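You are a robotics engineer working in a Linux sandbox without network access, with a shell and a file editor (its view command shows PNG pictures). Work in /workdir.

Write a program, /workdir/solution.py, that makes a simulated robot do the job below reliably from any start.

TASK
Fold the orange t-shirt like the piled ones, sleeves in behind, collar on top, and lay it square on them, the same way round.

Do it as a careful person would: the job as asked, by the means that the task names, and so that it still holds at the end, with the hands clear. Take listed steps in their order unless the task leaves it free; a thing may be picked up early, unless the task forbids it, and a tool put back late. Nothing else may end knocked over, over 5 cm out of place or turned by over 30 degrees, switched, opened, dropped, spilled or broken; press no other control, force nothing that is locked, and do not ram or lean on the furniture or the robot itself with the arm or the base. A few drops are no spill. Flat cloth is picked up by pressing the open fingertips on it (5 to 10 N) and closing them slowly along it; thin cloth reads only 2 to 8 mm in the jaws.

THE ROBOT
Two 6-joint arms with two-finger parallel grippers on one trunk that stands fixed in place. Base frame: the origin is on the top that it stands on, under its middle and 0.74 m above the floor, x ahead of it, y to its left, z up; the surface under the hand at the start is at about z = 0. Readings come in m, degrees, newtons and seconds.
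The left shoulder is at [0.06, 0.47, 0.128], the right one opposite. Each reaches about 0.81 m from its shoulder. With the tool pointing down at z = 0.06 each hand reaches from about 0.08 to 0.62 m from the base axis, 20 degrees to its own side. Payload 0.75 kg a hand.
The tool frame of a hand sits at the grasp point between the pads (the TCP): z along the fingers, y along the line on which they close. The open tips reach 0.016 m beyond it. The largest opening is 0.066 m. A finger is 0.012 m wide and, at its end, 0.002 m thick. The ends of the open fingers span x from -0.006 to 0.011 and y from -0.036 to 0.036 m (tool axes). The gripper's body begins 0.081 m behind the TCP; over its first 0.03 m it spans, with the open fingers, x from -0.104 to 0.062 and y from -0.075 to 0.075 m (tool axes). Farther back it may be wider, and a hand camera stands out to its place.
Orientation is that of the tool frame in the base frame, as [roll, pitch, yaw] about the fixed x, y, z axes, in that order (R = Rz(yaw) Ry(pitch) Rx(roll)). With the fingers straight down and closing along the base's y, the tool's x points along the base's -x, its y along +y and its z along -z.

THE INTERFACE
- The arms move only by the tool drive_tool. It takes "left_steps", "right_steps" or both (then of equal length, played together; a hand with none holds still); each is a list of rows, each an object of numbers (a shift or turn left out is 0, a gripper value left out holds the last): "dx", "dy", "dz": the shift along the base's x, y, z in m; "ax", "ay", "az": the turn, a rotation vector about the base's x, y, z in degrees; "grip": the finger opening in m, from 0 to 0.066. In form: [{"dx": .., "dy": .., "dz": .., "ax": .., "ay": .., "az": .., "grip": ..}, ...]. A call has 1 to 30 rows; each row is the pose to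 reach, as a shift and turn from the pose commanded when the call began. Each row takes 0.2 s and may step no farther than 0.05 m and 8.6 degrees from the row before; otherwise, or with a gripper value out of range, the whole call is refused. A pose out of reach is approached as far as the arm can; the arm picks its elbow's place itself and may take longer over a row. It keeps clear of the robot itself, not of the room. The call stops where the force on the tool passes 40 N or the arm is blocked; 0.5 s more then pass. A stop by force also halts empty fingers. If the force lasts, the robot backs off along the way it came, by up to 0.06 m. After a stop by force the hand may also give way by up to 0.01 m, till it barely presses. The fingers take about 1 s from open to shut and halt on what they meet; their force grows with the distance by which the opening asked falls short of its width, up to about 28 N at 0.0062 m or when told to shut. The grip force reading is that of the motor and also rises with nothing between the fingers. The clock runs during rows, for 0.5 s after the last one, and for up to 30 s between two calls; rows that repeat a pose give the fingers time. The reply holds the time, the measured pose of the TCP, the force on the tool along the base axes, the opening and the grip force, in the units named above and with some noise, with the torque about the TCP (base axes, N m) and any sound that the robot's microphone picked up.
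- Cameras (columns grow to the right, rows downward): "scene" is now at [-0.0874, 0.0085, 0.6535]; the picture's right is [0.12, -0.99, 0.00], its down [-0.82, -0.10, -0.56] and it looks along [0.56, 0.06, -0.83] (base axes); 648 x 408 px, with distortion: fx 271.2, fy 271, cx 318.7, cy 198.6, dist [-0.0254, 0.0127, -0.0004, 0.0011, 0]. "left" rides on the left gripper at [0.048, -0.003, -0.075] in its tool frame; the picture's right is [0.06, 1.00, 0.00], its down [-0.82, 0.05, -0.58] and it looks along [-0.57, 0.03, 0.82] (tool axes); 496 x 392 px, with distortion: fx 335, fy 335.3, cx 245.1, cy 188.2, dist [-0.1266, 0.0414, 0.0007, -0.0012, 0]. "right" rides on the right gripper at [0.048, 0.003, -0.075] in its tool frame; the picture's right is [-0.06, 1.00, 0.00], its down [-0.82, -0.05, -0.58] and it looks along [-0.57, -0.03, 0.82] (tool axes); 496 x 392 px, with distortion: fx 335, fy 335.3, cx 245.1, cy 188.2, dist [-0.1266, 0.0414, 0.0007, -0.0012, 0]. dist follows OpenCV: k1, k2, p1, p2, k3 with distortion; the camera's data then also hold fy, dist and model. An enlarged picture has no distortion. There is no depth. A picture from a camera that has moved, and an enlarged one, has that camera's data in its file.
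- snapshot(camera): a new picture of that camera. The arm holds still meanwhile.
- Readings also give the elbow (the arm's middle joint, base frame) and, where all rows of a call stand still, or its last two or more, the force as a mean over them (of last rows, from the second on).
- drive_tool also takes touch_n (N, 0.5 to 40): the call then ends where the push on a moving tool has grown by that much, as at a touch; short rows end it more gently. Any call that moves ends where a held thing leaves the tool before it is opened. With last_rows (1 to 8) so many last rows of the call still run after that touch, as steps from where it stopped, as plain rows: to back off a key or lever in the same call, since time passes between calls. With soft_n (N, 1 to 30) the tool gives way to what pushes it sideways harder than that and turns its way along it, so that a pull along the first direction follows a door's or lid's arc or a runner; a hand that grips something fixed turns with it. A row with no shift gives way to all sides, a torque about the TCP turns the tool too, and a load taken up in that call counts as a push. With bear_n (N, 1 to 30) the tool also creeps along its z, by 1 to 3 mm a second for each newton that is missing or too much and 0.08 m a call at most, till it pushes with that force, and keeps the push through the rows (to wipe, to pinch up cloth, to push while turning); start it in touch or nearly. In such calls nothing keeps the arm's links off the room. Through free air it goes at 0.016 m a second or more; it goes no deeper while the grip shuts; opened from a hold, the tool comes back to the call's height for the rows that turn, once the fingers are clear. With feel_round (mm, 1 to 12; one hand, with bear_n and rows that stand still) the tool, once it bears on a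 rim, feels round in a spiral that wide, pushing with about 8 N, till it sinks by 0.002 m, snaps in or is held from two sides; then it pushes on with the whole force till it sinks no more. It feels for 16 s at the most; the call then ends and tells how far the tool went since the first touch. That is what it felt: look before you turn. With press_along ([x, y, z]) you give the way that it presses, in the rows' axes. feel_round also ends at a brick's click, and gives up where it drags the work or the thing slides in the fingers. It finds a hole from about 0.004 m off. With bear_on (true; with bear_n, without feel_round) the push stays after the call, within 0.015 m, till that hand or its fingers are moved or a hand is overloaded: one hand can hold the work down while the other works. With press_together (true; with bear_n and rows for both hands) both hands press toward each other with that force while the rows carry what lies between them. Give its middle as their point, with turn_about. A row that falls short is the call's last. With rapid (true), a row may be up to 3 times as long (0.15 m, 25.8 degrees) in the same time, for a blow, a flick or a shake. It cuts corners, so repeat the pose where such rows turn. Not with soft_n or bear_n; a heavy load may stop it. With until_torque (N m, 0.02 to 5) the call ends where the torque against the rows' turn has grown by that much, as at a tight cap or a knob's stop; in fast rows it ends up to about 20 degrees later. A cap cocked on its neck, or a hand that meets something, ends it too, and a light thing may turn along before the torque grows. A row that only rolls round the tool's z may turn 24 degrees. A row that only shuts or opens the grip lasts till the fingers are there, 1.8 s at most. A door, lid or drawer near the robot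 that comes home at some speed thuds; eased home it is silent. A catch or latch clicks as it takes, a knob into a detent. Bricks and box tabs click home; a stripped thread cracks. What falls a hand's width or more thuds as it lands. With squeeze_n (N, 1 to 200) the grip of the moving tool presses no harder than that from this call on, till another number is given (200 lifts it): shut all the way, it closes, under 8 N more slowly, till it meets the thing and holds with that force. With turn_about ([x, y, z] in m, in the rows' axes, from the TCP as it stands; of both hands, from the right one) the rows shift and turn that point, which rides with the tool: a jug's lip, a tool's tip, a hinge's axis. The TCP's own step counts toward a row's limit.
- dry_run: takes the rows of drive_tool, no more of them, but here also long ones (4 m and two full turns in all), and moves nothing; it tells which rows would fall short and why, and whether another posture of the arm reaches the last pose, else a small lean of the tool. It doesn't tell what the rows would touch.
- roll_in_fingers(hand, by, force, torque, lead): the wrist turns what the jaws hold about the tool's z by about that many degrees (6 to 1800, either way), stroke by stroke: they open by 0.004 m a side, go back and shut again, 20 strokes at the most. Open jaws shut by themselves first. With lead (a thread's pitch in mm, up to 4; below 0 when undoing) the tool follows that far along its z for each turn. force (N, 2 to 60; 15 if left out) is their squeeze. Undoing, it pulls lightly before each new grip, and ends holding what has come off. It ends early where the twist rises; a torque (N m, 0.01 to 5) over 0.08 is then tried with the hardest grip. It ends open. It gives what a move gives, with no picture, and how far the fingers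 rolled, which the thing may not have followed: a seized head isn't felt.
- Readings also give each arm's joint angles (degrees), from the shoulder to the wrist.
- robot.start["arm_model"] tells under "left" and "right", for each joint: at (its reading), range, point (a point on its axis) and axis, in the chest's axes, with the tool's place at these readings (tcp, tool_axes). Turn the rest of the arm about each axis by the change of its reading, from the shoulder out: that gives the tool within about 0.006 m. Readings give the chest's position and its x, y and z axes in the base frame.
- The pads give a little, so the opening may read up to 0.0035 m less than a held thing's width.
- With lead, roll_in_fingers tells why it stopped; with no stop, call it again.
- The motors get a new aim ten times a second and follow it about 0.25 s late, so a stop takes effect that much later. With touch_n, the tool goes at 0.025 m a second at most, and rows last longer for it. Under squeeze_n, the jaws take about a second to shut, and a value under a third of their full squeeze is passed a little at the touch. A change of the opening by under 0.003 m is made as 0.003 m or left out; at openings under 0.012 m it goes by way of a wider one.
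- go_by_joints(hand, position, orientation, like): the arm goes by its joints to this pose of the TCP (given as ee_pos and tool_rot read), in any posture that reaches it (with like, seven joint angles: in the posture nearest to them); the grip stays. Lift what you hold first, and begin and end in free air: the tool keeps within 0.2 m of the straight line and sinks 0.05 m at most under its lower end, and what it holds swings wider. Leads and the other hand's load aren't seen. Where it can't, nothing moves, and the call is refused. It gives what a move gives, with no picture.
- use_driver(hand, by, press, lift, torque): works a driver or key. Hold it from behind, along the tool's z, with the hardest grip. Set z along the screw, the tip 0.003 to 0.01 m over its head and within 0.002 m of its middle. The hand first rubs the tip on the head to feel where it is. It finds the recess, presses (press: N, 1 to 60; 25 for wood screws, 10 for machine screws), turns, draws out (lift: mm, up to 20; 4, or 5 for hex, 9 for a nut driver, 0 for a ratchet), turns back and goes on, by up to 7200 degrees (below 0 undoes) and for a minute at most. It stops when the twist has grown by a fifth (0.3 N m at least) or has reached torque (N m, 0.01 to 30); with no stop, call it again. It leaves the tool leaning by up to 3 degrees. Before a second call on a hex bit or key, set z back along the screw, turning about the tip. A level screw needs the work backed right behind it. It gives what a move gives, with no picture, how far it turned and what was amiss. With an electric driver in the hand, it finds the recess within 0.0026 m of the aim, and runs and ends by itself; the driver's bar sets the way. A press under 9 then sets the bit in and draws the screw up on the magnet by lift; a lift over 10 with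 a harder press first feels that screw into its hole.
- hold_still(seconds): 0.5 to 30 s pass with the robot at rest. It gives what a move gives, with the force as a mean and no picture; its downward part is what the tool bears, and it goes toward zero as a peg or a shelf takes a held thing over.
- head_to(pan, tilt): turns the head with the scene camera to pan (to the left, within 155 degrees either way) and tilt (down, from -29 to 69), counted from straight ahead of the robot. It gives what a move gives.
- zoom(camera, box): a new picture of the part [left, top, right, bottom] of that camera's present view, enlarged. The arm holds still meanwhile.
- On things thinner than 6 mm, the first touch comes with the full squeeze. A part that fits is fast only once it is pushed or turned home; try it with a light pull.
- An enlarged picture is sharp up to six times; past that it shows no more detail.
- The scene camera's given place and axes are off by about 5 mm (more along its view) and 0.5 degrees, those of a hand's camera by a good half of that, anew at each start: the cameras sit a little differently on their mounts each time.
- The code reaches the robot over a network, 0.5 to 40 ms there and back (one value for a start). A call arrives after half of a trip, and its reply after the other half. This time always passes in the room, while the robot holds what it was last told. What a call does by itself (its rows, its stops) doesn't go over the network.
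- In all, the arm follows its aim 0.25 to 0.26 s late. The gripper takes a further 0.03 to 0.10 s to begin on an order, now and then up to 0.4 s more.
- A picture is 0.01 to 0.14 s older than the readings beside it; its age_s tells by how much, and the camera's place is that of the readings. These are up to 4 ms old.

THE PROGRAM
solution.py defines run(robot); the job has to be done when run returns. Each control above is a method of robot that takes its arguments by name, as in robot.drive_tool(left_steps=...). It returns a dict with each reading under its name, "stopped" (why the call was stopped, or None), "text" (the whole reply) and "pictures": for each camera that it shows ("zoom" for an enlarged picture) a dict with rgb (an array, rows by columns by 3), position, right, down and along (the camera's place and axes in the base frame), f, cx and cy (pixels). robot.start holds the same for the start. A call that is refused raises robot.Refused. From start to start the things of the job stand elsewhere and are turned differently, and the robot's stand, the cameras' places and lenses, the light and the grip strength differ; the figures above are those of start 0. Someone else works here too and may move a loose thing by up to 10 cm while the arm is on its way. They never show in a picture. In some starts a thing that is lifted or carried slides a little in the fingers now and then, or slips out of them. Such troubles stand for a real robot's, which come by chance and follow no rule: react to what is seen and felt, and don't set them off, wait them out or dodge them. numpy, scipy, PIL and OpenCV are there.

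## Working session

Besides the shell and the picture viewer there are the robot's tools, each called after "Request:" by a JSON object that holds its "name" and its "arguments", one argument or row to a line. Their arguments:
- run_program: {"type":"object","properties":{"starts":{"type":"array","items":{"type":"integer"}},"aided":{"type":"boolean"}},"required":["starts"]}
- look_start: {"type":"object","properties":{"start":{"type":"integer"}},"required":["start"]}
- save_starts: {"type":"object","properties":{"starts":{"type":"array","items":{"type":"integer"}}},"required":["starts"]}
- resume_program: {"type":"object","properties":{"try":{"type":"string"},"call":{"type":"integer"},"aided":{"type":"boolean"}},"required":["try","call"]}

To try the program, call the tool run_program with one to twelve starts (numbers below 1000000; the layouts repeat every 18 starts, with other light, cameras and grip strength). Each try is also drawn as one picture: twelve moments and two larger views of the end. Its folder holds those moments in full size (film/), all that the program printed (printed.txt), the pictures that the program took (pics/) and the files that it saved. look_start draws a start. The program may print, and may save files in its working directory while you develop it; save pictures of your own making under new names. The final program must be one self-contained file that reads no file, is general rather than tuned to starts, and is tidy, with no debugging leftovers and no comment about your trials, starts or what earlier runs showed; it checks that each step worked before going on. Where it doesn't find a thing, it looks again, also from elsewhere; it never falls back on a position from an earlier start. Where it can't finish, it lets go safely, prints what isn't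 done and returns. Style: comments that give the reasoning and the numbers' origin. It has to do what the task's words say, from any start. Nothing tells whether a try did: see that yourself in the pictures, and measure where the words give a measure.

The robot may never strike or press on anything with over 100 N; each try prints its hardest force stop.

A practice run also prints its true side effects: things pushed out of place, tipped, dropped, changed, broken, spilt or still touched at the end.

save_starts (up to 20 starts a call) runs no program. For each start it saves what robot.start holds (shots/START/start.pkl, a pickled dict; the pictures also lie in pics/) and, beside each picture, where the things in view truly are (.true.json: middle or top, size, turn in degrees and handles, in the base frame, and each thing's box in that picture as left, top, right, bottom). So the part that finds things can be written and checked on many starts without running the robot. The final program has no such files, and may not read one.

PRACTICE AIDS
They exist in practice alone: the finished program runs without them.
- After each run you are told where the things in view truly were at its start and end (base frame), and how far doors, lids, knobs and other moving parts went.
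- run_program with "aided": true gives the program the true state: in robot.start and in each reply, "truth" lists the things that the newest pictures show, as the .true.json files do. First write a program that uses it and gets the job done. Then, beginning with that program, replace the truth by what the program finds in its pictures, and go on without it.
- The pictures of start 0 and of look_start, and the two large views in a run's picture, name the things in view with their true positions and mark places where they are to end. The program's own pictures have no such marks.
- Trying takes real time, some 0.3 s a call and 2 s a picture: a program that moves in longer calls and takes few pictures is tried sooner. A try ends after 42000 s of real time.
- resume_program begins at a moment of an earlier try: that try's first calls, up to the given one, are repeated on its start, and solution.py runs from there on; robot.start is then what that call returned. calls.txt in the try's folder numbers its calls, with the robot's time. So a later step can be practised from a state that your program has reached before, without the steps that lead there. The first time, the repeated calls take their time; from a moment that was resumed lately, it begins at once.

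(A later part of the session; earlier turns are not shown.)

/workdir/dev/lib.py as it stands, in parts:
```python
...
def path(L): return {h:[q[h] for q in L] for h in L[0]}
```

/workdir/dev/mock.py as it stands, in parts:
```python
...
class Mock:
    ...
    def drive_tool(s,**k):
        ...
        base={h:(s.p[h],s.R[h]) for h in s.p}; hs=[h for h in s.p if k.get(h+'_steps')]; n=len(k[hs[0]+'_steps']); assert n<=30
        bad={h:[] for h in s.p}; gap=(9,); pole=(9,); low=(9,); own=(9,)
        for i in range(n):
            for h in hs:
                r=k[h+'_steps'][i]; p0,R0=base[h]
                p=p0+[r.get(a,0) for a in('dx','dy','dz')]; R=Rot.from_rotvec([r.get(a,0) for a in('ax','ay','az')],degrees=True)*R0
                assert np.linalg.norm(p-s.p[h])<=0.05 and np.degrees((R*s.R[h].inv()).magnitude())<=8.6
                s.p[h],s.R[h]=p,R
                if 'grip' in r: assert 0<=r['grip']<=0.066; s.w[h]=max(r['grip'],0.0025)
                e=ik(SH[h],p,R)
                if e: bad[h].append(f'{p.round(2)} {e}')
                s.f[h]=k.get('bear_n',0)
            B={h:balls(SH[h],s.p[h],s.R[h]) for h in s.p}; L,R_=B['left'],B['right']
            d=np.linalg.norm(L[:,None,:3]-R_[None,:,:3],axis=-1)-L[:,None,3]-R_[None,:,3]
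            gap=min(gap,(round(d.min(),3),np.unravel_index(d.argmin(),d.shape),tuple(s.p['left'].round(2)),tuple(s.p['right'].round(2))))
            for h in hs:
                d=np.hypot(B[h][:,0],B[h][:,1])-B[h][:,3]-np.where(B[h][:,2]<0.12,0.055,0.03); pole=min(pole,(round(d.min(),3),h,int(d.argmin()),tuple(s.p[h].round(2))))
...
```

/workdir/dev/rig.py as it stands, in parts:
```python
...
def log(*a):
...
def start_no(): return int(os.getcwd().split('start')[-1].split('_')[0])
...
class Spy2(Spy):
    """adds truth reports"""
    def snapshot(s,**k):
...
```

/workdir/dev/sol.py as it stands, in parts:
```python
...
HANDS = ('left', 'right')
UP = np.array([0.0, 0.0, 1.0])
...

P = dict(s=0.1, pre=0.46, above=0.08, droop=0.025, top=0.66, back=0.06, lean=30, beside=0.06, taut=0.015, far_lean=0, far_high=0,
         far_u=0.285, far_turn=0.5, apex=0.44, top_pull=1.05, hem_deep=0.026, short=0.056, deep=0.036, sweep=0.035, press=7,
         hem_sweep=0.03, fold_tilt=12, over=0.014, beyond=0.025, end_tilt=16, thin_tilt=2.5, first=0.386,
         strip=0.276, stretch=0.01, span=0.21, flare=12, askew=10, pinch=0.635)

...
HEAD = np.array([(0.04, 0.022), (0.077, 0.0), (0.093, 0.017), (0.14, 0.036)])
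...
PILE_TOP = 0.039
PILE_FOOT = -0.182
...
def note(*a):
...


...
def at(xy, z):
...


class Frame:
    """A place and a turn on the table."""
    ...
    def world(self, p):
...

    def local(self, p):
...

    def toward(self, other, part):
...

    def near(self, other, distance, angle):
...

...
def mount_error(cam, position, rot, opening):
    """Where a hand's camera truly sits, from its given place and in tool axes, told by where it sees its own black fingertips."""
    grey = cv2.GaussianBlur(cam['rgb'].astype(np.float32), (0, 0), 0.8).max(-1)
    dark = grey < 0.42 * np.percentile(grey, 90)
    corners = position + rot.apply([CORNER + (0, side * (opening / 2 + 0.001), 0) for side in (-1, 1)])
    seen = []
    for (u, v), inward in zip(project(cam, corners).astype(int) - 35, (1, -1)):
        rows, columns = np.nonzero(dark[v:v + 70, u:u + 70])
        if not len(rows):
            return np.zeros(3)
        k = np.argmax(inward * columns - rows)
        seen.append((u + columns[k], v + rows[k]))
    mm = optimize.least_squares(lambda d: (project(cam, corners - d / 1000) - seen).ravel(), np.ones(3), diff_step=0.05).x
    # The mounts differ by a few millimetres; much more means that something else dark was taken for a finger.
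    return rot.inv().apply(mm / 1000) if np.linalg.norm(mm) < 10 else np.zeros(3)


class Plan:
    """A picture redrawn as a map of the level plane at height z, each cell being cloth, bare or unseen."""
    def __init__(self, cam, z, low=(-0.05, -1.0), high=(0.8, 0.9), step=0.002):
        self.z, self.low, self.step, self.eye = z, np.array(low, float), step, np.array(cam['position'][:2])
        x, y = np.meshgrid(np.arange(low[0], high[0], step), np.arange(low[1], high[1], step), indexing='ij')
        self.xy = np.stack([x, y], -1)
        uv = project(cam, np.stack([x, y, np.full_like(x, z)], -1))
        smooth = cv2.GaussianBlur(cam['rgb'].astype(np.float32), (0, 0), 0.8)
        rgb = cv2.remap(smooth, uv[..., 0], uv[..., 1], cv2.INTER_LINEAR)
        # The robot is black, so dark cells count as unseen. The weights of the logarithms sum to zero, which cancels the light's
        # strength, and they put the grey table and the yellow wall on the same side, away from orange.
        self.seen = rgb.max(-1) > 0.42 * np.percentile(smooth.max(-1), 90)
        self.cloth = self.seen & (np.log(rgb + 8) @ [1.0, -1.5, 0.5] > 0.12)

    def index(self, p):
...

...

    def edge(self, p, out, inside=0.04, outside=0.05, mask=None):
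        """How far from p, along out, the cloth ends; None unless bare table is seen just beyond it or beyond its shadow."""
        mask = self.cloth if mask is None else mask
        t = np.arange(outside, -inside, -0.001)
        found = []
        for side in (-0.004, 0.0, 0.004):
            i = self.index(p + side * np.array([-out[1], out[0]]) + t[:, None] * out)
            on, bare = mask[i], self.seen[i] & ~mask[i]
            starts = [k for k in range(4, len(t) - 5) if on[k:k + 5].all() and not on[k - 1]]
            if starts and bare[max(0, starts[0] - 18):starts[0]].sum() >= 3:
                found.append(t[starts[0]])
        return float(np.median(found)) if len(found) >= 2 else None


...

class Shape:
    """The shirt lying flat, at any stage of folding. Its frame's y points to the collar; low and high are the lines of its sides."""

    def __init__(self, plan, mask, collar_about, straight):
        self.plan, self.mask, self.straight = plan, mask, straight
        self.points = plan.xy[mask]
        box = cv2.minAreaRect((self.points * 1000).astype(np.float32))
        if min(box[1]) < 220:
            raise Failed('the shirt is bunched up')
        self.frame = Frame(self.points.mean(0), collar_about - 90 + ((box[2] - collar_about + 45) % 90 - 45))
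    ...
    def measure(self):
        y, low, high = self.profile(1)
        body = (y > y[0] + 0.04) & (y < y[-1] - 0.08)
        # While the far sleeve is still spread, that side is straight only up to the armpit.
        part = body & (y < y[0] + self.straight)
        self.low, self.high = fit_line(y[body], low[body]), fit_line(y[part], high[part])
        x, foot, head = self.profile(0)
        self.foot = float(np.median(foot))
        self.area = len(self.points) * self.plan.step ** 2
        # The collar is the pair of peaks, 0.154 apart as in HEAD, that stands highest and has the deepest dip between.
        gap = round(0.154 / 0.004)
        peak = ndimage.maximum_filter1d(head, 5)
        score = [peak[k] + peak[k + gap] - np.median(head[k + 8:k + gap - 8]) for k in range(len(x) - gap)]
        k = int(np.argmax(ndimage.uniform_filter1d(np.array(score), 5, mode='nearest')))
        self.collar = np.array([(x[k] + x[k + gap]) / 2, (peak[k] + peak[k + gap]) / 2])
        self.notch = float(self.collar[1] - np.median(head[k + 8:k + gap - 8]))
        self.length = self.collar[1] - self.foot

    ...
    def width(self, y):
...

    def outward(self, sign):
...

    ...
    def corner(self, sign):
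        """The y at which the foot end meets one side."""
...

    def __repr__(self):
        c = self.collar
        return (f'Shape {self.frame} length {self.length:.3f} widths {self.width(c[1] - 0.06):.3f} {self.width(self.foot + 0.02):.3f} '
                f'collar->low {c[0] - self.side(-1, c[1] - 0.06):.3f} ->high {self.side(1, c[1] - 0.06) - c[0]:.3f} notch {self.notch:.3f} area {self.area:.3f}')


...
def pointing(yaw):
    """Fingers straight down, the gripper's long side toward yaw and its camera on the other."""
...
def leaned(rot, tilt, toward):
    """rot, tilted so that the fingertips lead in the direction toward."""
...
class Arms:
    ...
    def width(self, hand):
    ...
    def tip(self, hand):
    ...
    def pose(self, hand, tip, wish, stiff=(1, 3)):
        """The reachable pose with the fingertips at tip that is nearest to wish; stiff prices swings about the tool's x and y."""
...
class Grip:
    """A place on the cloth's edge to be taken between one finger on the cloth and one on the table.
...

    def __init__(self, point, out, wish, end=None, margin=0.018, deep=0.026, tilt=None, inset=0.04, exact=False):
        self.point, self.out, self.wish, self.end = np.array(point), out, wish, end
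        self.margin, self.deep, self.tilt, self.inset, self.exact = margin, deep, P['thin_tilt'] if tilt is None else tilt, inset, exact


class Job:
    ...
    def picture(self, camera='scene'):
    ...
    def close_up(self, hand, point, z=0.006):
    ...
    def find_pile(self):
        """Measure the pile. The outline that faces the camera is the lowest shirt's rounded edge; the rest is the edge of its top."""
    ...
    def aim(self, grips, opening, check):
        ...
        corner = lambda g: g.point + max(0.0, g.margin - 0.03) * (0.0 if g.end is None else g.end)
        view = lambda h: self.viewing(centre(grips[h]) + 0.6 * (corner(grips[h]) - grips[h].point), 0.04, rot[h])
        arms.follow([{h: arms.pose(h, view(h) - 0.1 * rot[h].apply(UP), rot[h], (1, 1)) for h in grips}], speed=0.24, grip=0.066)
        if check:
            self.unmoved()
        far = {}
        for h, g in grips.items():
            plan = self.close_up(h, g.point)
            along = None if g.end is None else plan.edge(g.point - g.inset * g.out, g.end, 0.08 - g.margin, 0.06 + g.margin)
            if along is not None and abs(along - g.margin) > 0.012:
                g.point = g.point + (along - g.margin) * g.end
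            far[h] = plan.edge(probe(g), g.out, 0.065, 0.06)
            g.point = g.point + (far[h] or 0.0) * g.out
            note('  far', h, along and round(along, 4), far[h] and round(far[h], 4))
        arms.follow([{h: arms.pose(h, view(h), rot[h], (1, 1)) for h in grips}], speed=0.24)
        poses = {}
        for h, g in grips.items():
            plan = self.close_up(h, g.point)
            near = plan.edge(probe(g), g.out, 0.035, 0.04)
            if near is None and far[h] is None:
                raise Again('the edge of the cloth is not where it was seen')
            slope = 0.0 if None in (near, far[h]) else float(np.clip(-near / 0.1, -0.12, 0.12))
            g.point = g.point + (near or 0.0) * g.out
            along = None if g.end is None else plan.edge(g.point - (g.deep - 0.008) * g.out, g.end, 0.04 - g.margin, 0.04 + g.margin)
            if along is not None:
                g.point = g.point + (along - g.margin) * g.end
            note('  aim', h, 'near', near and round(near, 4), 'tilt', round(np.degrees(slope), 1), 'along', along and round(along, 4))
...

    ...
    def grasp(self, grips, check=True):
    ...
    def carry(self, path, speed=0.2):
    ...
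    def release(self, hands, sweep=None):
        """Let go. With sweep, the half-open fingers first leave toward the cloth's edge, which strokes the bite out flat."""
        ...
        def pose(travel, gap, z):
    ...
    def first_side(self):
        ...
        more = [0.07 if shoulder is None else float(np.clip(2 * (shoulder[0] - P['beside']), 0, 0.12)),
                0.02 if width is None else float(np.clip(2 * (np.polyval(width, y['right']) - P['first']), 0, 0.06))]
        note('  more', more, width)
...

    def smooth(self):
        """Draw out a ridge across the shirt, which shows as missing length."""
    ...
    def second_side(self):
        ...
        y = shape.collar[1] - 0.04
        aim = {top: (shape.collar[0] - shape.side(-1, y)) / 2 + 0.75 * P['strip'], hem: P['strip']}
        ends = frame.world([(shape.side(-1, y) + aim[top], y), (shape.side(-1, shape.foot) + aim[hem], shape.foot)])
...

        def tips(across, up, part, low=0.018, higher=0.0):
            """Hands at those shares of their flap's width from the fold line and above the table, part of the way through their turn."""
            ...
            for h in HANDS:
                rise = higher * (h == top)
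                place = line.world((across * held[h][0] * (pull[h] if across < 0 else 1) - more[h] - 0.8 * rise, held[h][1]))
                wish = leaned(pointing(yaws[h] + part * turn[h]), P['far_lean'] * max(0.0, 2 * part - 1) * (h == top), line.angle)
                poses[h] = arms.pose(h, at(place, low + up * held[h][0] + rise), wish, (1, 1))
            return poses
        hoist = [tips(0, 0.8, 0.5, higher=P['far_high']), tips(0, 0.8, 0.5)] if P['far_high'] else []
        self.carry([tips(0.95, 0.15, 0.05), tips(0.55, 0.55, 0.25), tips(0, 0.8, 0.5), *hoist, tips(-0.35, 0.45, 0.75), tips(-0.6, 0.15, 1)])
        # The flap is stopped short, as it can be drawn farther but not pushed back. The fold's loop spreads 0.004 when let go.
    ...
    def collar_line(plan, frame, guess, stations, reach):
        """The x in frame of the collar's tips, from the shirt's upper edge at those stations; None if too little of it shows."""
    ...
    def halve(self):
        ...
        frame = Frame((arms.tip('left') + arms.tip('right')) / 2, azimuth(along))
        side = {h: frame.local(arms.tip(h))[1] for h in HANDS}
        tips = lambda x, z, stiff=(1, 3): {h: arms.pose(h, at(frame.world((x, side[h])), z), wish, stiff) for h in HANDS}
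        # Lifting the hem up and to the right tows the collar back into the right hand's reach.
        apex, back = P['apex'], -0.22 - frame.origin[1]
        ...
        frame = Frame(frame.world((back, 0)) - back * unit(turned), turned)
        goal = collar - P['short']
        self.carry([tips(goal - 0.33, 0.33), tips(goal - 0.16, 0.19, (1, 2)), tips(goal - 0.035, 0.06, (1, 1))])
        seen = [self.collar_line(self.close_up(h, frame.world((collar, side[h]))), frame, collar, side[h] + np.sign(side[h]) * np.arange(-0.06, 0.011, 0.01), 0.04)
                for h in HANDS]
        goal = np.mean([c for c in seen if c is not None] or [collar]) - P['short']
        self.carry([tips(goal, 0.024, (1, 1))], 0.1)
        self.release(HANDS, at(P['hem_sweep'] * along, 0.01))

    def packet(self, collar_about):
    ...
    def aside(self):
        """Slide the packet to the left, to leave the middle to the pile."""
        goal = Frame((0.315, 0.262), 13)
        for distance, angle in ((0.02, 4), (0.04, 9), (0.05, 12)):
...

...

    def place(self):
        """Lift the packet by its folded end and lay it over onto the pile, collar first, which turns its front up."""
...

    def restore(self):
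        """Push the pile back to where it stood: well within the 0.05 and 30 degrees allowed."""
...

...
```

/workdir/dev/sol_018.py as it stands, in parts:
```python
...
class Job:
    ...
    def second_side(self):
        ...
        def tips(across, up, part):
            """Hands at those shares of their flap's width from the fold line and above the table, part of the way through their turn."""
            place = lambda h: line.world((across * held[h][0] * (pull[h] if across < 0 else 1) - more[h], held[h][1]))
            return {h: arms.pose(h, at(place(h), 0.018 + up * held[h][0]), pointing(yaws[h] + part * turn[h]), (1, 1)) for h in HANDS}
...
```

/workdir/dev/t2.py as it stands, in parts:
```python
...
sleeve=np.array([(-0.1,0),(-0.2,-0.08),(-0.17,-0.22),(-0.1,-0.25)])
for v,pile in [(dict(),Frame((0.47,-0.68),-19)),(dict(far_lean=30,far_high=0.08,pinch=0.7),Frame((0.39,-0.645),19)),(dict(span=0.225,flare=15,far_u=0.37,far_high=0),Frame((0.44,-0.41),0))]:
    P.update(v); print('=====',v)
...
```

```bash
cd /workdir; python - <<'EOF'
import re
s=open('dev/sol.py').read()
def rep(a,b,n=1):
    global s
    assert s.count(a)==n,(s.count(a),a)
    s=s.replace(a,b)
rep("""P = dict(s=0.1, pre=0.46, above=0.08, droop=0.025, top=0.66, back=0.06, lean=30, beside=0.06, taut=0.015, far_lean=0, far_high=0,
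         far_u=0.285, far_turn=0.5, apex=0.44, top_pull=1.05, hem_deep=0.026, short=0.056, deep=0.036, sweep=0.035, press=7,
         hem_sweep=0.03, fold_tilt=12, over=0.014, beyond=0.025, end_tilt=16, thin_tilt=2.5, first=0.386,
         strip=0.276, stretch=0.01, span=0.21, flare=12, askew=10, pinch=0.635)""",
"""P = dict(s=0.095, pre=0.46, above=0.08, droop=0.012, top=0.66, back=0.06, lean=30, beside=0.06, taut=0.012, far_lean=30,
         far_u=0.285, far_turn=0.5, apex=0.44, top_pull=1.05, hem_deep=0.026, short=0.056, deep=0.036, sweep=0.035, press=7,
         hem_sweep=0.03, fold_tilt=12, over=0.014, beyond=0.025, end_tilt=16, thin_tilt=2.5, first=0.386,
         strip=0.276, stretch=0.01, flare=12, askew=10, pinch=0.635, taper=0.0, lead=0.008, margin=0.05, relay=0.011)""")
# Plan: darkness limit per edge search
rep("""        self.seen = rgb.max(-1) > 0.42 * np.percentile(smooth.max(-1), 90)
        self.cloth = self.seen & (np.log(rgb + 8) @ [1.0, -1.5, 0.5] > 0.12)
""","""        self.light = rgb.max(-1) / np.percentile(smooth.max(-1), 90)
        self.orange = np.log(rgb + 8) @ [1.0, -1.5, 0.5] > 0.12
        self.seen = self.light > DARK
        self.cloth = self.seen & self.orange
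""")
rep("""    def edge(self, p, out, inside=0.04, outside=0.05, mask=None):""","""    def edge(self, p, out, inside=0.04, outside=0.05, mask=None, dark=DARK):""")
rep("""        mask = self.cloth if mask is None else mask
        t =""","""        seen = self.light > dark
        mask = seen & self.orange if mask is None else mask
        t =""")
rep("on, bare = mask[i], self.seen[i] & ~mask[i]","on, bare = mask[i], seen[i] & ~mask[i]")
rep("    dark = grey < 0.42 * np.percentile(grey, 90)","    dark = grey < DARK * np.percentile(grey, 90)")
rep("""P = dict(s=""","""# The share of a picture's bright tones under which the black robot stays, and the one that table and cloth keep even in deep shade.
DARK, SHADE = 0.42, 0.2

P = dict(s=""")
# collar finder shared
rep("""        # The collar is the pair of peaks, 0.154 apart as in HEAD, that stands highest and has the deepest dip between.
        gap = round(0.154 / 0.004)
        peak = ndimage.maximum_filter1d(head, 5)
        score = [peak[k] + peak[k + gap] - np.median(head[k + 8:k + gap - 8]) for k in range(len(x) - gap)]
        k = int(np.argmax(ndimage.uniform_filter1d(np.array(score), 5, mode='nearest')))
        self.collar = np.array([(x[k] + x[k + gap]) / 2, (peak[k] + peak[k + gap]) / 2])
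        self.notch = float(self.collar[1] - np.median(head[k + 8:k + gap - 8]))
""","""        self.collar = find_collar(x, head)
""")
rep(" notch {self.notch:.3f} area"," area")
rep("""class Shape:
""",'''def find_collar(across, head):
    """The point between the collar's tips, from the shirt's upper edge at stations 4 mm apart.

    The tips are the pair of peaks, 0.154 apart as in HEAD, that stands highest and has the deepest dip between.
    """
    gap = round(0.154 / 0.004)
    peak = ndimage.maximum_filter1d(head, 5)
    score = [peak[k] + peak[k + gap] - np.median(head[k + 8:k + gap - 8]) for k in range(len(across) - gap)]
    k = int(np.argmax(ndimage.uniform_filter1d(np.array(score), 5, mode='nearest')))
    return np.array([across[k] + across[k + gap], peak[k] + peak[k + gap]]) / 2


class Shape:
''')
rep("""tilt=None, inset=0.04, exact=False):
        self.point, self.out, self.wish, self.end = np.array(point), out, wish, end
""","""tilt=None, inset=0.04, exact=False, dark=DARK):
        self.point, self.out, self.wish, self.end, self.dark = np.array(point), out, wish, end, dark
""")
rep("plan.edge(g.point - g.inset * g.out, g.end, 0.08 - g.margin, 0.06 + g.margin)","plan.edge(g.point - g.inset * g.out, g.end, 0.08 - g.margin, 0.06 + g.margin, dark=g.dark)")
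rep("plan.edge(g.point - (g.deep - 0.008) * g.out, g.end, 0.04 - g.margin, 0.04 + g.margin)","plan.edge(g.point - (g.deep - 0.008) * g.out, g.end, 0.04 - g.margin, 0.04 + g.margin, dark=g.dark)")
# taper
rep("np.polyval(width, y['right']) - P['first'])","np.polyval(width, y['right']) - P['first'] + P['taper'] / 2)")
rep("hem: P['strip']}","hem: P['strip'] - P['taper']}")
# far_high out
rep("def tips(across, up, part, low=0.018, higher=0.0):","def tips(across, up, part, low=0.018):")
rep("""                rise = higher * (h == top)
""","")
rep(" - more[h] - 0.8 * rise, held"," - more[h], held")
rep("low + up * held[h][0] + rise)","low + up * held[h][0])")
rep("""        hoist = [tips(0, 0.8, 0.5, higher=P['far_high']), tips(0, 0.8, 0.5)] if P['far_high'] else []
""","")
rep(" *hoist,","")
# halve
rep("""        side = {h: frame.local(arms.tip(h))[1] for h in HANDS}
        tips = lambda x, z, stiff=(1, 3): {h: arms.pose(h, at(frame.world((x, side[h])), z), wish, stiff) for h in HANDS}
""","""        # The hands keep their places along the strip as they took them, since squaring them up by their readings would skew the hem.
        ahead, side = ({h: frame.local(arms.tip(h))[k] for h in HANDS} for k in (0, 1))
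        tips = lambda x, z, stiff=(1, 3): {h: arms.pose(h, at(frame.world((x + ahead[h], side[h])), z), wish, stiff) for h in HANDS}
""")
rep("""        goal = collar - P['short']
        self.carry([tips(goal - 0.33, 0.33), tips(goal - 0.16, 0.19, (1, 2)), tips(goal - 0.035, 0.06, (1, 1))])
        seen = [self.collar_line(self.close_up(h, frame.world((collar, side[h]))), frame, collar, side[h] + np.sign(side[h]) * np.arange(-0.06, 0.011, 0.01), 0.04)
                for h in HANDS]
        goal = np.mean([c for c in seen if c is not None] or [collar]) - P['short']
        self.carry([tips(goal, 0.024, (1, 1))], 0.1)
""","""        # The near side tends to stay slack and to stand open at the fold, so its hand leads a little.
        lead = {'left': P['lead'] / 2, 'right': -P['lead'] / 2}
        ahead = {h: ahead[h] + lead[h] for h in HANDS}
        goal = collar - P['short']
        self.carry([tips(goal - 0.33, 0.33), tips(goal - 0.16, 0.19, (1, 2)), tips(goal - 0.04, 0.06, (1, 1))])
        # Each hand ends by the shoulder that its own camera sees, which lays the hem parallel to the shoulders.
        for h in HANDS:
            plan = self.close_up(h, frame.world((collar, side[h])))
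            seen = self.collar_line(plan, frame, collar, side[h] + np.sign(side[h]) * np.arange(-0.06, 0.011, 0.01), 0.04)
            if seen is not None:
                ahead[h] = seen - collar + lead[h]
        note('  ahead', ahead)
        self.carry([tips(goal, 0.024, (1, 1))], 0.1)
""")
rep("goal = Frame((0.315, 0.262), 13)","goal = Frame((0.305, 0.262), 13)")
a=s.index("    def place(self):"); b=s.index("    def restore(self):")
s=s[:a]+'''    def take_packet(self):
        """Take the packet by its folded end, far enough from both sides to hold the flaps shut; returns its Shape."""
        arms, margin = self.arms, P['margin']
        # The grippers' long sides face each other, so the hands lean apart. Turned a little, both do so nearer to their shoulders.
        apart = np.interp(margin, (0.03, 0.045, 0.06, 0.075), (10, 16, 22, 28))
        # With all its layers the fold reads 6 mm or more in the jaws; with less, the lower half would hang open.
        for deeper, least in ((0.0, 0.0058), (0.006, 0.0054), (0.006, 0.0)):
            shape, grips = self.packet(103), {}
            frame = shape.frame
            for h, sign in zip(HANDS, (1, -1)):
                yaw, y = frame.angle + 90 + sign * 90 + P['askew'], shape.corner(sign)
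                grips[h] = Grip(frame.world((shape.side(sign, y + 0.04) - sign * margin, y)), -frame.y,
                                leaned(pointing(yaw), apart if h == 'left' else max(apart, 24), yaw), shape.outward(sign), margin,
                                P['deep'] + deeper, P['fold_tilt'], 0.025, dark=SHADE)
            self.grasp(grips)
            if min(arms.width(h) for h in HANDS) > least:
                break
            note('  THIN BITE')
            self.release(HANDS, at(-P['hem_sweep'] * frame.y, 0.01))
        return shape

    def on_pile(self, pile):
        """Where the shirt on the pile has its left side, its right side and its collar, in the pile's frame; None for what is hidden."""
        plan = Plan(self.picture(), 0.06)
        sides = []
        for sign in (1, -1):
            found = [plan.edge(pile.world((x, sign * 0.14)), sign * pile.y, 0.06, 0.09) for x in np.arange(0.02, 0.101, 0.01)]
            found = [f for f in found if f is not None]
            sides.append(sign * (0.14 + np.median(found)) if len(found) >= 4 else None)
        across = np.arange(-0.15, 0.151, 0.004)
        head = np.array([plan.edge(pile.world((0.15, y)), pile.x, 0.06, 0.06) for y in across], float) + 0.15
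        collar = find_collar(across, np.nan_to_num(head, nan=0.09))[::-1] if np.isfinite(head).mean() > 0.6 else None
        note('  on pile', sides, collar)
        return *sides, collar

    def place(self):
        """Lift the packet by its folded end and lay it over onto the pile, collar first, which turns its front up."""
        arms, sign = self.arms, {'left': 1, 'right': -1}
        self.find_pile()
        pile = self.top_shirt
        shape = self.take_packet()
        start = Frame((arms.tip('left') + arms.tip('right')) / 2, shape.frame.angle)
        span = np.linalg.norm(arms.tip('left') - arms.tip('right'))
        lean = {h: np.degrees(np.arcsin(-sign[h] * arms.rot(h).apply(UP)[:2] @ start.x)) for h in HANDS}
        note('  lean', lean, span)
        hang = shape.length - P['deep']

        def tips(where, y, z, tilt=0.0, part=1.0):
            """Where the reach is short the hands swing about the fold, which bends the cloth but does not wring it."""
            poses = {}
            for h in HANDS:
                inward = where.angle + 90 + sign[h] * 90
                wish = leaned(leaned(pointing(inward), lean[h] + part * P['flare'], inward), tilt, where.angle - 90)
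                position, rot = arms.pose(h, at(where.world((sign[h] * (span + part * P['stretch']) / 2, y)), z), wish)
                poses[h] = position, rot * Rotation.from_euler('z', -P['askew'], degrees=True)
            return poses
        high = hang + PILE_TOP + 0.035
        self.carry([tips(start, 0.01, 0.06, 0, 0), tips(start, 0.035, 0.17, 0, 0.3), tips(start, 0.05, 0.28, 0, 0.6), tips(start, 0.05, high)])
        # The arm hides too much of the pile now for a fine measure, but not for seeing that it has been moved.
        before = self.pile
        if not self.find_pile().near(before, 0.02, 6):
            note('  PILE MOVED')
            pile = self.top_shirt
        self.pile_top, self.top_shirt = 0.06, pile
        hanging, sideways = Frame(start.world((0, 0.05)), start.angle), -0.005
        for tries_left in (2, 1, 0):
            # A shirt that lands off the middle is partly shifted and partly turned; it is measured 0.22 from the hands.
            end = Frame(pile.world((PILE_FOOT + P['deep'] - P['over'], 0.6 * sideways)), pile.angle + 90 + np.degrees(0.4 * sideways / 0.22))
            # The collar is set down a little too far out, so that the last of the laying draws the shirt taut.
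            first = Frame(end.world((0, -hang - P['beyond'])), end.angle)
            self.carry([tips(hanging.toward(first, f), 0, high) for f in (0.25, 0.5, 0.75, 1)], 0.15)
            self.picture()
            over = lambda x, z: tips(end, -x, PILE_TOP + z, P['end_tilt'])
            down = [over(hang + P['beyond'] - 0.01, hang + 0.005), over(0.83 * hang, 0.9 * hang), over(0.52 * hang, 0.63 * hang),
                    over(0.2 * hang, 0.31 * hang), over(0.035, 0.06)]
            self.carry(down, 0.12)
            # From here the hands' own cameras see the pile's foot, free of the errors of the arms' readings.
            foot = {}
            for h in HANDS:
                plan = self.close_up(h, pile.world((PILE_FOOT, sign[h] * 0.11)), 0.03)
                found = [plan.edge(pile.world((PILE_FOOT, sign[h] * v)), -pile.x, 0.03, 0.035) for v in np.arange(0.07, 0.125, 0.01)]
                foot[h] = [f for f in found if f is not None]
            note('  foot', {h: np.round(f, 3) for h, f in foot.items()})
            beyond = np.mean([np.median(f) for f in foot.values() if f] or [0.0])
            self.carry([over(-beyond, 0.018)], 0.1)
            # Where the shirt falls short of a side, the pile shows instead, so the outline moves by less than the shirt does.
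            left, right, _ = self.on_pile(pile)
            off = 0.0 if None in (left, right) else 0.6 * (left + right) + 0.003
            if abs(off) < P['relay'] + 0.004 * (2 - tries_left) or not tries_left:
                break
            note('  RELAY', off)
            self.carry([*down[::-1], tips(first, 0, high)], 0.12)
            hanging, sideways = first, float(np.clip(sideways - off, -0.04, 0.04))
        for h in HANDS:
            self.picture(h)
        self.release(HANDS, at(-P['sweep'] * pile.x, 0.006))
        self.on_pile(pile)

'''+s[b:]
open('dev/sol.py','w').write(s)
EOF
sed -i "s/dict(far_lean=30,far_high=0.08,pinch=0.7)/dict(margin=0.06,pinch=0.7,taper=0.02,relay=-1)/; s/dict(span=0.225,flare=15,far_u=0.37,far_high=0)/dict(margin=0.045,relay=0.011)/" dev/t2.py
sed -i "s/s.w\[h\]=max(r\['grip'\],0.0025)/s.w[h]=max(r['grip'],0.0065)/" dev/mock.py
timeout 550 python dev/t2.py 2>&1 | grep -E '!!|^t |Error|Failed|=====|Not|on pile|RELAY|Trace|line '
```

```text
===== {}
   !! own base first_side.carry ((0.027), 'right', 0, ((0.13), (-0.29), (0.1)))
  collar line 0.196 []
  collar line 0.196 []
  collar line 0.196 []
  on pile [np.float64(0.14799999999999994), np.float64(-0.12799999999999992)] [0.143 0.018]
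  RELAY 0.01500000000000001
  on pile [np.float64(0.14799999999999994), np.float64(-0.12799999999999992)] [0.143 0.018]
  RELAY 0.01500000000000001
   !! place.carry left 2 [ 0.56 -0.05  0.38] j5 126 ... [ 0.57 -0.06  0.38] j5 143
   !! place.carry left 1 [ 0.56 -0.06  0.37] j5 133 ... [ 0.56 -0.06  0.37] j5 133
  on pile [np.float64(0.14799999999999994), np.float64(-0.12799999999999992)] [0.143 0.018]
  on pile [np.float64(0.14799999999999994), np.float64(-0.12799999999999992)] [0.143 0.018]
t 281.00000000000017
===== {'margin': 0.06, 'pinch': 0.7, 'taper': 0.02, 'relay': -1}
   !! own base first_side.carry ((0.027), 'right', 0, ((0.13), (-0.29), (0.1)))
  collar line 0.196 []
  collar line 0.196 []
  collar line 0.196 []
   !! gap grasp.touch_down ((0.032), ((0), (0)), ((0.43), (0.13), (0.05)), ((0.26), (0.09), (0.05)))
   !! gap grasp.touch_down ((0.032), ((0), (0)), ((0.43), (0.13), (0.02)), ((0.26), (0.09), (0.02)))
   !! gap touch_down.bear ((0.032), ((0), (0)), ((0.43), (0.13), (0.02)), ((0.26), (0.09), (0.02)))
   !! gap take_packet.grasp ((0.032), ((0), (0)), ((0.43), (0.13), (0.02)), ((0.26), (0.09), (0.02)))
   !! gap place.carry ((0.032), ((0), (0)), ((0.42), (0.13), (0.05)), ((0.26), (0.1), (0.05)))
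  on pile [np.float64(0.14699999999999994), np.float64(-0.12799999999999992)] [0.1435 0.018 ]
  RELAY 0.01440000000000001
   !! place.carry left 1 [ 0.53 -0.08  0.38] j5 127 ... [ 0.53 -0.08  0.38] j5 127
  on pile [np.float64(0.14699999999999994), np.float64(-0.12799999999999992)] [0.1435 0.018 ]
  RELAY 0.01440000000000001
   !! place.carry left 1 [ 0.53 -0.08  0.38] j5 127 ... [ 0.53 -0.08  0.38] j5 127
   !! place.carry left 5 [ 0.54 -0.08  0.38] j5 135 ... [ 0.54 -0.09  0.38] j5 151
   !! place.carry left 3 [ 0.54 -0.09  0.37] j5 144 ... [ 0.53 -0.09  0.35] j5 128
  on pile [np.float64(0.14699999999999994), np.float64(-0.12799999999999992)] [0.1435 0.018 ]
   !! own base release.release ((0.017), 'right', 15, ((0.19), (-0.32), (0.08)))
   !! own base release.release ((0.018), 'right', 12, ((0.19), (-0.32), (0.11)))
   !! own base release.park ((0.018), 'right', 12, ((0.19), (-0.32), (0.14)))
  on pile [np.float64(0.14699999999999994), np.float64(-0.12799999999999992)] [0.1435 0.018 ]
t 283.50000000000017
===== {'margin': 0.045, 'relay': 0.011}
   !! own base first_side.carry ((0.027), 'right', 0, ((0.13), (-0.29), (0.1)))
  collar line 0.196 []
  collar line 0.196 []
  collar line 0.196 []
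  on pile [np.float64(0.14799999999999994), np.float64(-0.12799999999999992)] [0.142 0.018]
  RELAY 0.01500000000000001
  on pile [np.float64(0.14799999999999994), np.float64(-0.12799999999999992)] [0.142 0.018]
  RELAY 0.01500000000000001
   !! place.carry left 2 [ 0.56 -0.06  0.38] j5 124 ... [ 0.56 -0.06  0.38] j5 133
   !! place.carry left 1 [ 0.55 -0.06  0.37] j5 123 ... [ 0.55 -0.06  0.37] j5 123
  on pile [np.float64(0.14799999999999994), np.float64(-0.12799999999999992)] [0.142 0.018]
  on pile [np.float64(0.14799999999999994), np.float64(-0.12799999999999992)] [0.142 0.018]
t 280.30000000000007
```

```bash
cd /workdir; sed -i 's/np.clip(sideways - off, -0.04, 0.04)/np.clip(sideways - off, -0.03, 0.03)/' dev/sol.py; cp dev/sol.py dev/sol_020.py
cat > solution.py <<'EOF'
import sys; sys.path.insert(0,'/workdir/dev')
import rig, sol_020 as sol, traceback, numpy as np
V={100+i:dict(lead=(0.0,0.01,0.02)[i%3],taper=(0.0,0.02)[i%2],margin=(0.045,0.057)[i//6]) for i in range(12)}
def run(robot):
    n=rig.start_no(); sol.note=rig.log; sol.P.update(V.get(n,{})); rig.log(V.get(n,{}))
    spy=rig.Spy2(robot)
    try: sol.run(spy)
    except Exception: rig.log(traceback.format_exc())
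    spy.snapshot(camera='scene')
EOF
cp solution.py dev/wrap_020.py; python -c "import solution; print(solution.V)"
```

```text
{100: {'lead': 0.0, 'taper': 0.0, 'margin': 0.045}, 101: {'lead': 0.01, 'taper': 0.02, 'margin': 0.045}, 102: {'lead': 0.02, 'taper': 0.0, 'margin': 0.045}, 103: {'lead': 0.0, 'taper': 0.02, 'margin': 0.045}, 104: {'lead': 0.01, 'taper': 0.0, 'margin': 0.045}, 105: {'lead': 0.02, 'taper': 0.02, 'margin': 0.045}, 106: {'lead': 0.0, 'taper': 0.0, 'margin': 0.057}, 107: {'lead': 0.01, 'taper': 0.02, 'margin': 0.057}, 108: {'lead': 0.02, 'taper': 0.0, 'margin': 0.057}, 109: {'lead': 0.0, 'taper': 0.02, 'margin': 0.057}, 110: {'lead': 0.01, 'taper': 0.0, 'margin': 0.057}, 111: {'lead': 0.02, 'taper': 0.02, 'margin': 0.057}}
```

Request:
{"name": "run_program", "arguments": {
  "starts": [100,101,102,103,104,105,106,107,108,109,110,111],
  "aided": true
}}

```text
start 100: the program ran to its end; ended at 327 s after 253 calls; force stops 0; side effects: none; picture: runs/020_start100/film.png
truly, at the start (base frame, m): work t-shirt middle [0.364, 0.006, 0.007], its own corners (two of the hem, then the upper outer ends) [[0.551, 0.14, 0.002], [0.276, -0.274, 0.002], [0.277, -0.329, 0.008], [0.61, 0.301, 0.018]], the middle of its top edge [0.325, 0.05, 0.01], 46% lying open
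truly, at the end (base frame, m): work t-shirt middle [0.412, -0.581, 0.051], its own corners (two of the hem, then the upper outer ends) [[0.556, -0.55, 0.043], [0.53, -0.671, 0.042], [0.477, -0.634, 0.052], [0.455, -0.516, 0.048]], the middle of its top edge [0.595, -0.593, 0.041], 30% lying open; folded work t-shirt middle [0.442, -0.58, 0.029], turned -91.0 degrees; folded work t-shirt middle [0.458, -0.576, 0.009], turned -92.0 degrees

start 101: the program ran to its end; ended at 326 s after 257 calls; force stops 0; side effects: none; picture: runs/020_start101/film.png
truly, at the start (base frame, m): work t-shirt middle [0.371, -0.027, 0.007], its own corners (two of the hem, then the upper outer ends) [[0.53, 0.14, 0.002], [0.336, -0.319, 0.002], [0.348, -0.372, 0.008], [0.558, 0.309, 0.018]], the middle of its top edge [0.325, 0.009, 0.01], 46% lying open
truly, at the end (base frame, m): work t-shirt middle [0.418, -0.668, 0.052], its own corners (two of the hem, then the upper outer ends) [[0.577, -0.651, 0.053], [0.543, -0.755, 0.047], [0.499, -0.711, 0.047], [0.522, -0.595, 0.049]], the middle of its top edge [0.596, -0.681, 0.044], 28% lying open; folded work t-shirt middle [0.455, -0.674, 0.029], turned -95.0 degrees; folded work t-shirt middle [0.471, -0.676, 0.009], turned -95.0 degrees

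start 102: the program ran to its end; ended at 319 s after 246 calls; force stops 0; side effects: none; picture: runs/020_start102/film.png
truly, at the start (base frame, m): work t-shirt middle [0.364, 0.026, 0.007], its own corners (two of the hem, then the upper outer ends) [[0.54, 0.175, 0.002], [0.299, -0.26, 0.002], [0.304, -0.314, 0.008], [0.586, 0.341, 0.018]], the middle of its top edge [0.322, 0.067, 0.01], 46% lying open
truly, at the end (base frame, m): work t-shirt middle [0.332, -0.63, 0.051], its own corners (two of the hem, then the upper outer ends) [[0.476, -0.542, 0.056], [0.459, -0.739, 0.046], [0.404, -0.716, 0.057], [0.395, -0.569, 0.047]], the middle of its top edge [0.513, -0.627, 0.041], 30% lying open; folded work t-shirt middle [0.355, -0.622, 0.029], turned -95.0 degrees; folded work t-shirt middle [0.371, -0.625, 0.009], turned -95.0 degrees

start 103: the program ran to its end; ended at 377 s after 289 calls; force stops 0; side effects: none; picture: runs/020_start103/film.png
truly, at the start (base frame, m): work t-shirt middle [0.364, -0.03, 0.007], its own corners (two of the hem, then the upper outer ends) [[0.559, 0.093, 0.002], [0.259, -0.304, 0.002], [0.257, -0.358, 0.008], [0.627, 0.25, 0.018]], the middle of its top edge [0.328, 0.017, 0.01], 46% lying open; folded work t-shirt middle [0.369, -0.636, 0.029], turned -84.0 degrees
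truly, at the end (base frame, m): work t-shirt middle [0.343, -0.648, 0.052], its own corners (two of the hem, then the upper outer ends) [[0.456, -0.618, 0.051], [0.517, -0.72, 0.045], [0.448, -0.672, 0.053], [0.398, -0.594, 0.048]], the middle of its top edge [0.515, -0.613, 0.041], 29% lying open; folded work t-shirt middle [0.379, -0.649, 0.029], turned -83.0 degrees; folded work t-shirt middle [0.396, -0.647, 0.009], turned -86.0 degrees

start 104: the program ran to its end; ended at 305 s after 241 calls; force stops 0; side effects: none; picture: runs/020_start104/film.png
truly, at the start (base frame, m): work t-shirt middle [0.371, -0.044, 0.007], its own corners (two of the hem, then the upper outer ends) [[0.493, 0.151, 0.002], [0.396, -0.337, 0.002], [0.418, -0.386, 0.008], [0.486, 0.323, 0.018]], the middle of its top edge [0.318, -0.018, 0.01], 45% lying open
truly, at the end (base frame, m): work t-shirt middle [0.345, -0.675, 0.052], its own corners (two of the hem, then the upper outer ends) [[0.491, -0.625, 0.053], [0.452, -0.787, 0.049], [0.416, -0.77, 0.058], [0.395, -0.61, 0.048]], the middle of its top edge [0.521, -0.726, 0.041], 30% lying open; folded work t-shirt middle [0.363, -0.677, 0.029], turned -103.0 degrees; folded work t-shirt middle [0.379, -0.677, 0.009], turned -104.0 degrees

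start 105: the program ran to its end; ended at 286 s after 226 calls; force stops 0; side effects: none; picture: runs/020_start105/film.png
truly, at the start (base frame, m): work t-shirt middle [0.378, -0.024, 0.007], its own corners (two of the hem, then the upper outer ends) [[0.462, 0.191, 0.002], [0.457, -0.307, 0.002], [0.488, -0.352, 0.008], [0.423, 0.358, 0.018]], the middle of its top edge [0.321, -0.008, 0.01], 46% lying open
truly, at the end (base frame, m): work t-shirt middle [0.395, -0.611, 0.052], its own corners (two of the hem, then the upper outer ends) [[0.524, -0.59, 0.041], [0.508, -0.747, 0.048], [0.438, -0.716, 0.048], [0.446, -0.587, 0.044]], the middle of its top edge [0.575, -0.645, 0.041], 29% lying open; folded work t-shirt middle [0.408, -0.619, 0.029], turned -105.0 degrees; folded work t-shirt middle [0.422, -0.617, 0.009], turned -105.0 degrees

start 106: the program ran to its end; ended at 308 s after 245 calls; force stops 0; side effects: none; picture: runs/020_start106/film.png
truly, at the start (base frame, m): work t-shirt middle [0.365, -0.022, 0.007], its own corners (two of the hem, then the upper outer ends) [[0.563, 0.096, 0.002], [0.255, -0.294, 0.002], [0.252, -0.348, 0.008], [0.635, 0.252, 0.018]], the middle of its top edge [0.331, 0.025, 0.01], 46% lying open
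truly, at the end (base frame, m): work t-shirt middle [0.348, -0.627, 0.053], its own corners (two of the hem, then the upper outer ends) [[0.48, -0.619, 0.049], [0.454, -0.74, 0.045], [0.4, -0.719, 0.063], [0.403, -0.642, 0.055]], the middle of its top edge [0.518, -0.688, 0.041], 29% lying open; folded work t-shirt middle [0.375, -0.64, 0.029], turned -110.0 degrees; folded work t-shirt middle [0.387, -0.633, 0.009], turned -111.0 degrees

start 107: the program ran to its end; ended at 351 s after 278 calls; force stops 0; side effects: none; picture: runs/020_start107/film.png
truly, at the start (base frame, m): work t-shirt middle [0.428, -0.031, 0.007], its own corners (two of the hem, then the upper outer ends) [[0.553, 0.163, 0.002], [0.449, -0.323, 0.002], [0.47, -0.373, 0.008], [0.549, 0.335, 0.018]], the middle of its top edge [0.376, -0.003, 0.01], 45% lying open; folded work t-shirt middle [0.344, -0.62, 0.029], turned -108.0 degrees; folded work t-shirt middle [0.355, -0.623, 0.009], turned -111.0 degrees
truly, at the end (base frame, m): work t-shirt middle [0.329, -0.628, 0.053], its own corners (two of the hem, then the upper outer ends) [[0.463, -0.6, 0.048], [0.397, -0.755, 0.051], [0.408, -0.691, 0.042], [0.4, -0.602, 0.046]], the middle of its top edge [0.511, -0.693, 0.043], 29% lying open; folded work t-shirt middle [0.369, -0.629, 0.029], turned -101.0 degrees; folded work t-shirt middle [0.386, -0.632, 0.009], turned -101.0 degrees

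start 108: the program ran to its end; ended at 352 s after 264 calls; force stops 0; side effects: none; picture: runs/020_start108/film.png
truly, at the start (base frame, m): work t-shirt middle [0.305, 0.002, 0.007], its own corners (two of the hem, then the upper outer ends) [[0.471, 0.162, 0.002], [0.259, -0.288, 0.002], [0.268, -0.342, 0.008], [0.506, 0.33, 0.018]], the middle of its top edge [0.261, 0.04, 0.01], 46% lying open
truly, at the end (base frame, m): work t-shirt middle [0.373, -0.599, 0.051], its own corners (two of the hem, then the upper outer ends) [[0.497, -0.537, 0.048], [0.519, -0.726, 0.042], [0.449, -0.673, 0.046], [0.455, -0.535, 0.048]], the middle of its top edge [0.554, -0.589, 0.041], 30% lying open; folded work t-shirt middle [0.389, -0.588, 0.029], turned -89.0 degrees; folded work t-shirt middle [0.408, -0.589, 0.009], turned -90.0 degrees

start 109: the program ran to its end; ended at 302 s after 233 calls; force stops 0; side effects: none; picture: runs/020_start109/film.png
truly, at the start (base frame, m): work t-shirt middle [0.359, -0.02, 0.007], its own corners (two of the hem, then the upper outer ends) [[0.499, 0.163, 0.002], [0.356, -0.313, 0.002], [0.373, -0.365, 0.008], [0.509, 0.335, 0.018]], the middle of its top edge [0.309, 0.012, 0.01], 45% lying open
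truly, at the end (base frame, m): work t-shirt middle [0.381, -0.648, 0.051], its own corners (two of the hem, then the upper outer ends) [[0.51, -0.589, 0.055], [0.534, -0.667, 0.048], [0.431, -0.686, 0.044], [0.4, -0.605, 0.048]], the middle of its top edge [0.558, -0.597, 0.041], 29% lying open; folded work t-shirt middle [0.401, -0.64, 0.029], turned -73.0 degrees; folded work t-shirt middle [0.416, -0.636, 0.009], turned -76.0 degrees

start 110: the program ran to its end; ended at 305 s after 237 calls; force stops 0; side effects: none; picture: runs/020_start110/film.png
truly, at the start (base frame, m): work t-shirt middle [0.353, 0.044, 0.007], its own corners (two of the hem, then the upper outer ends) [[0.444, 0.255, 0.002], [0.422, -0.241, 0.002], [0.451, -0.287, 0.008], [0.412, 0.424, 0.018]], the middle of its top edge [0.297, 0.062, 0.01], 46% lying open
truly, at the end (base frame, m): work t-shirt middle [0.437, -0.599, 0.053], its own corners (two of the hem, then the upper outer ends) [[0.577, -0.585, 0.052], [0.565, -0.669, 0.046], [0.485, -0.645, 0.044], [0.526, -0.505, 0.049]], the middle of its top edge [0.622, -0.59, 0.041], 29% lying open; folded work t-shirt middle [0.459, -0.595, 0.029], turned -89.0 degrees; folded work t-shirt middle [0.472, -0.587, 0.009], turned -88.0 degrees

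start 111: the program ran to its end; ended at 310 s after 236 calls; force stops 0; side effects: none; picture: runs/020_start111/film.png
truly, at the start (base frame, m): work t-shirt middle [0.417, -0.065, 0.007], its own corners (two of the hem, then the upper outer ends) [[0.574, 0.104, 0.002], [0.386, -0.357, 0.002], [0.398, -0.41, 0.008], [0.599, 0.273, 0.018]], the middle of its top edge [0.37, -0.029, 0.01], 46% lying open
truly, at the end (base frame, m): work t-shirt middle [0.431, -0.664, 0.052], its own corners (two of the hem, then the upper outer ends) [[0.56, -0.651, 0.047], [0.573, -0.801, 0.033], [0.511, -0.737, 0.063], [0.523, -0.595, 0.056]], the middle of its top edge [0.621, -0.646, 0.041], 31% lying open; folded work t-shirt middle [0.448, -0.657, 0.029], turned -87.0 degrees; folded work t-shirt middle [0.466, -0.648, 0.009], turned -88.0 degrees
```

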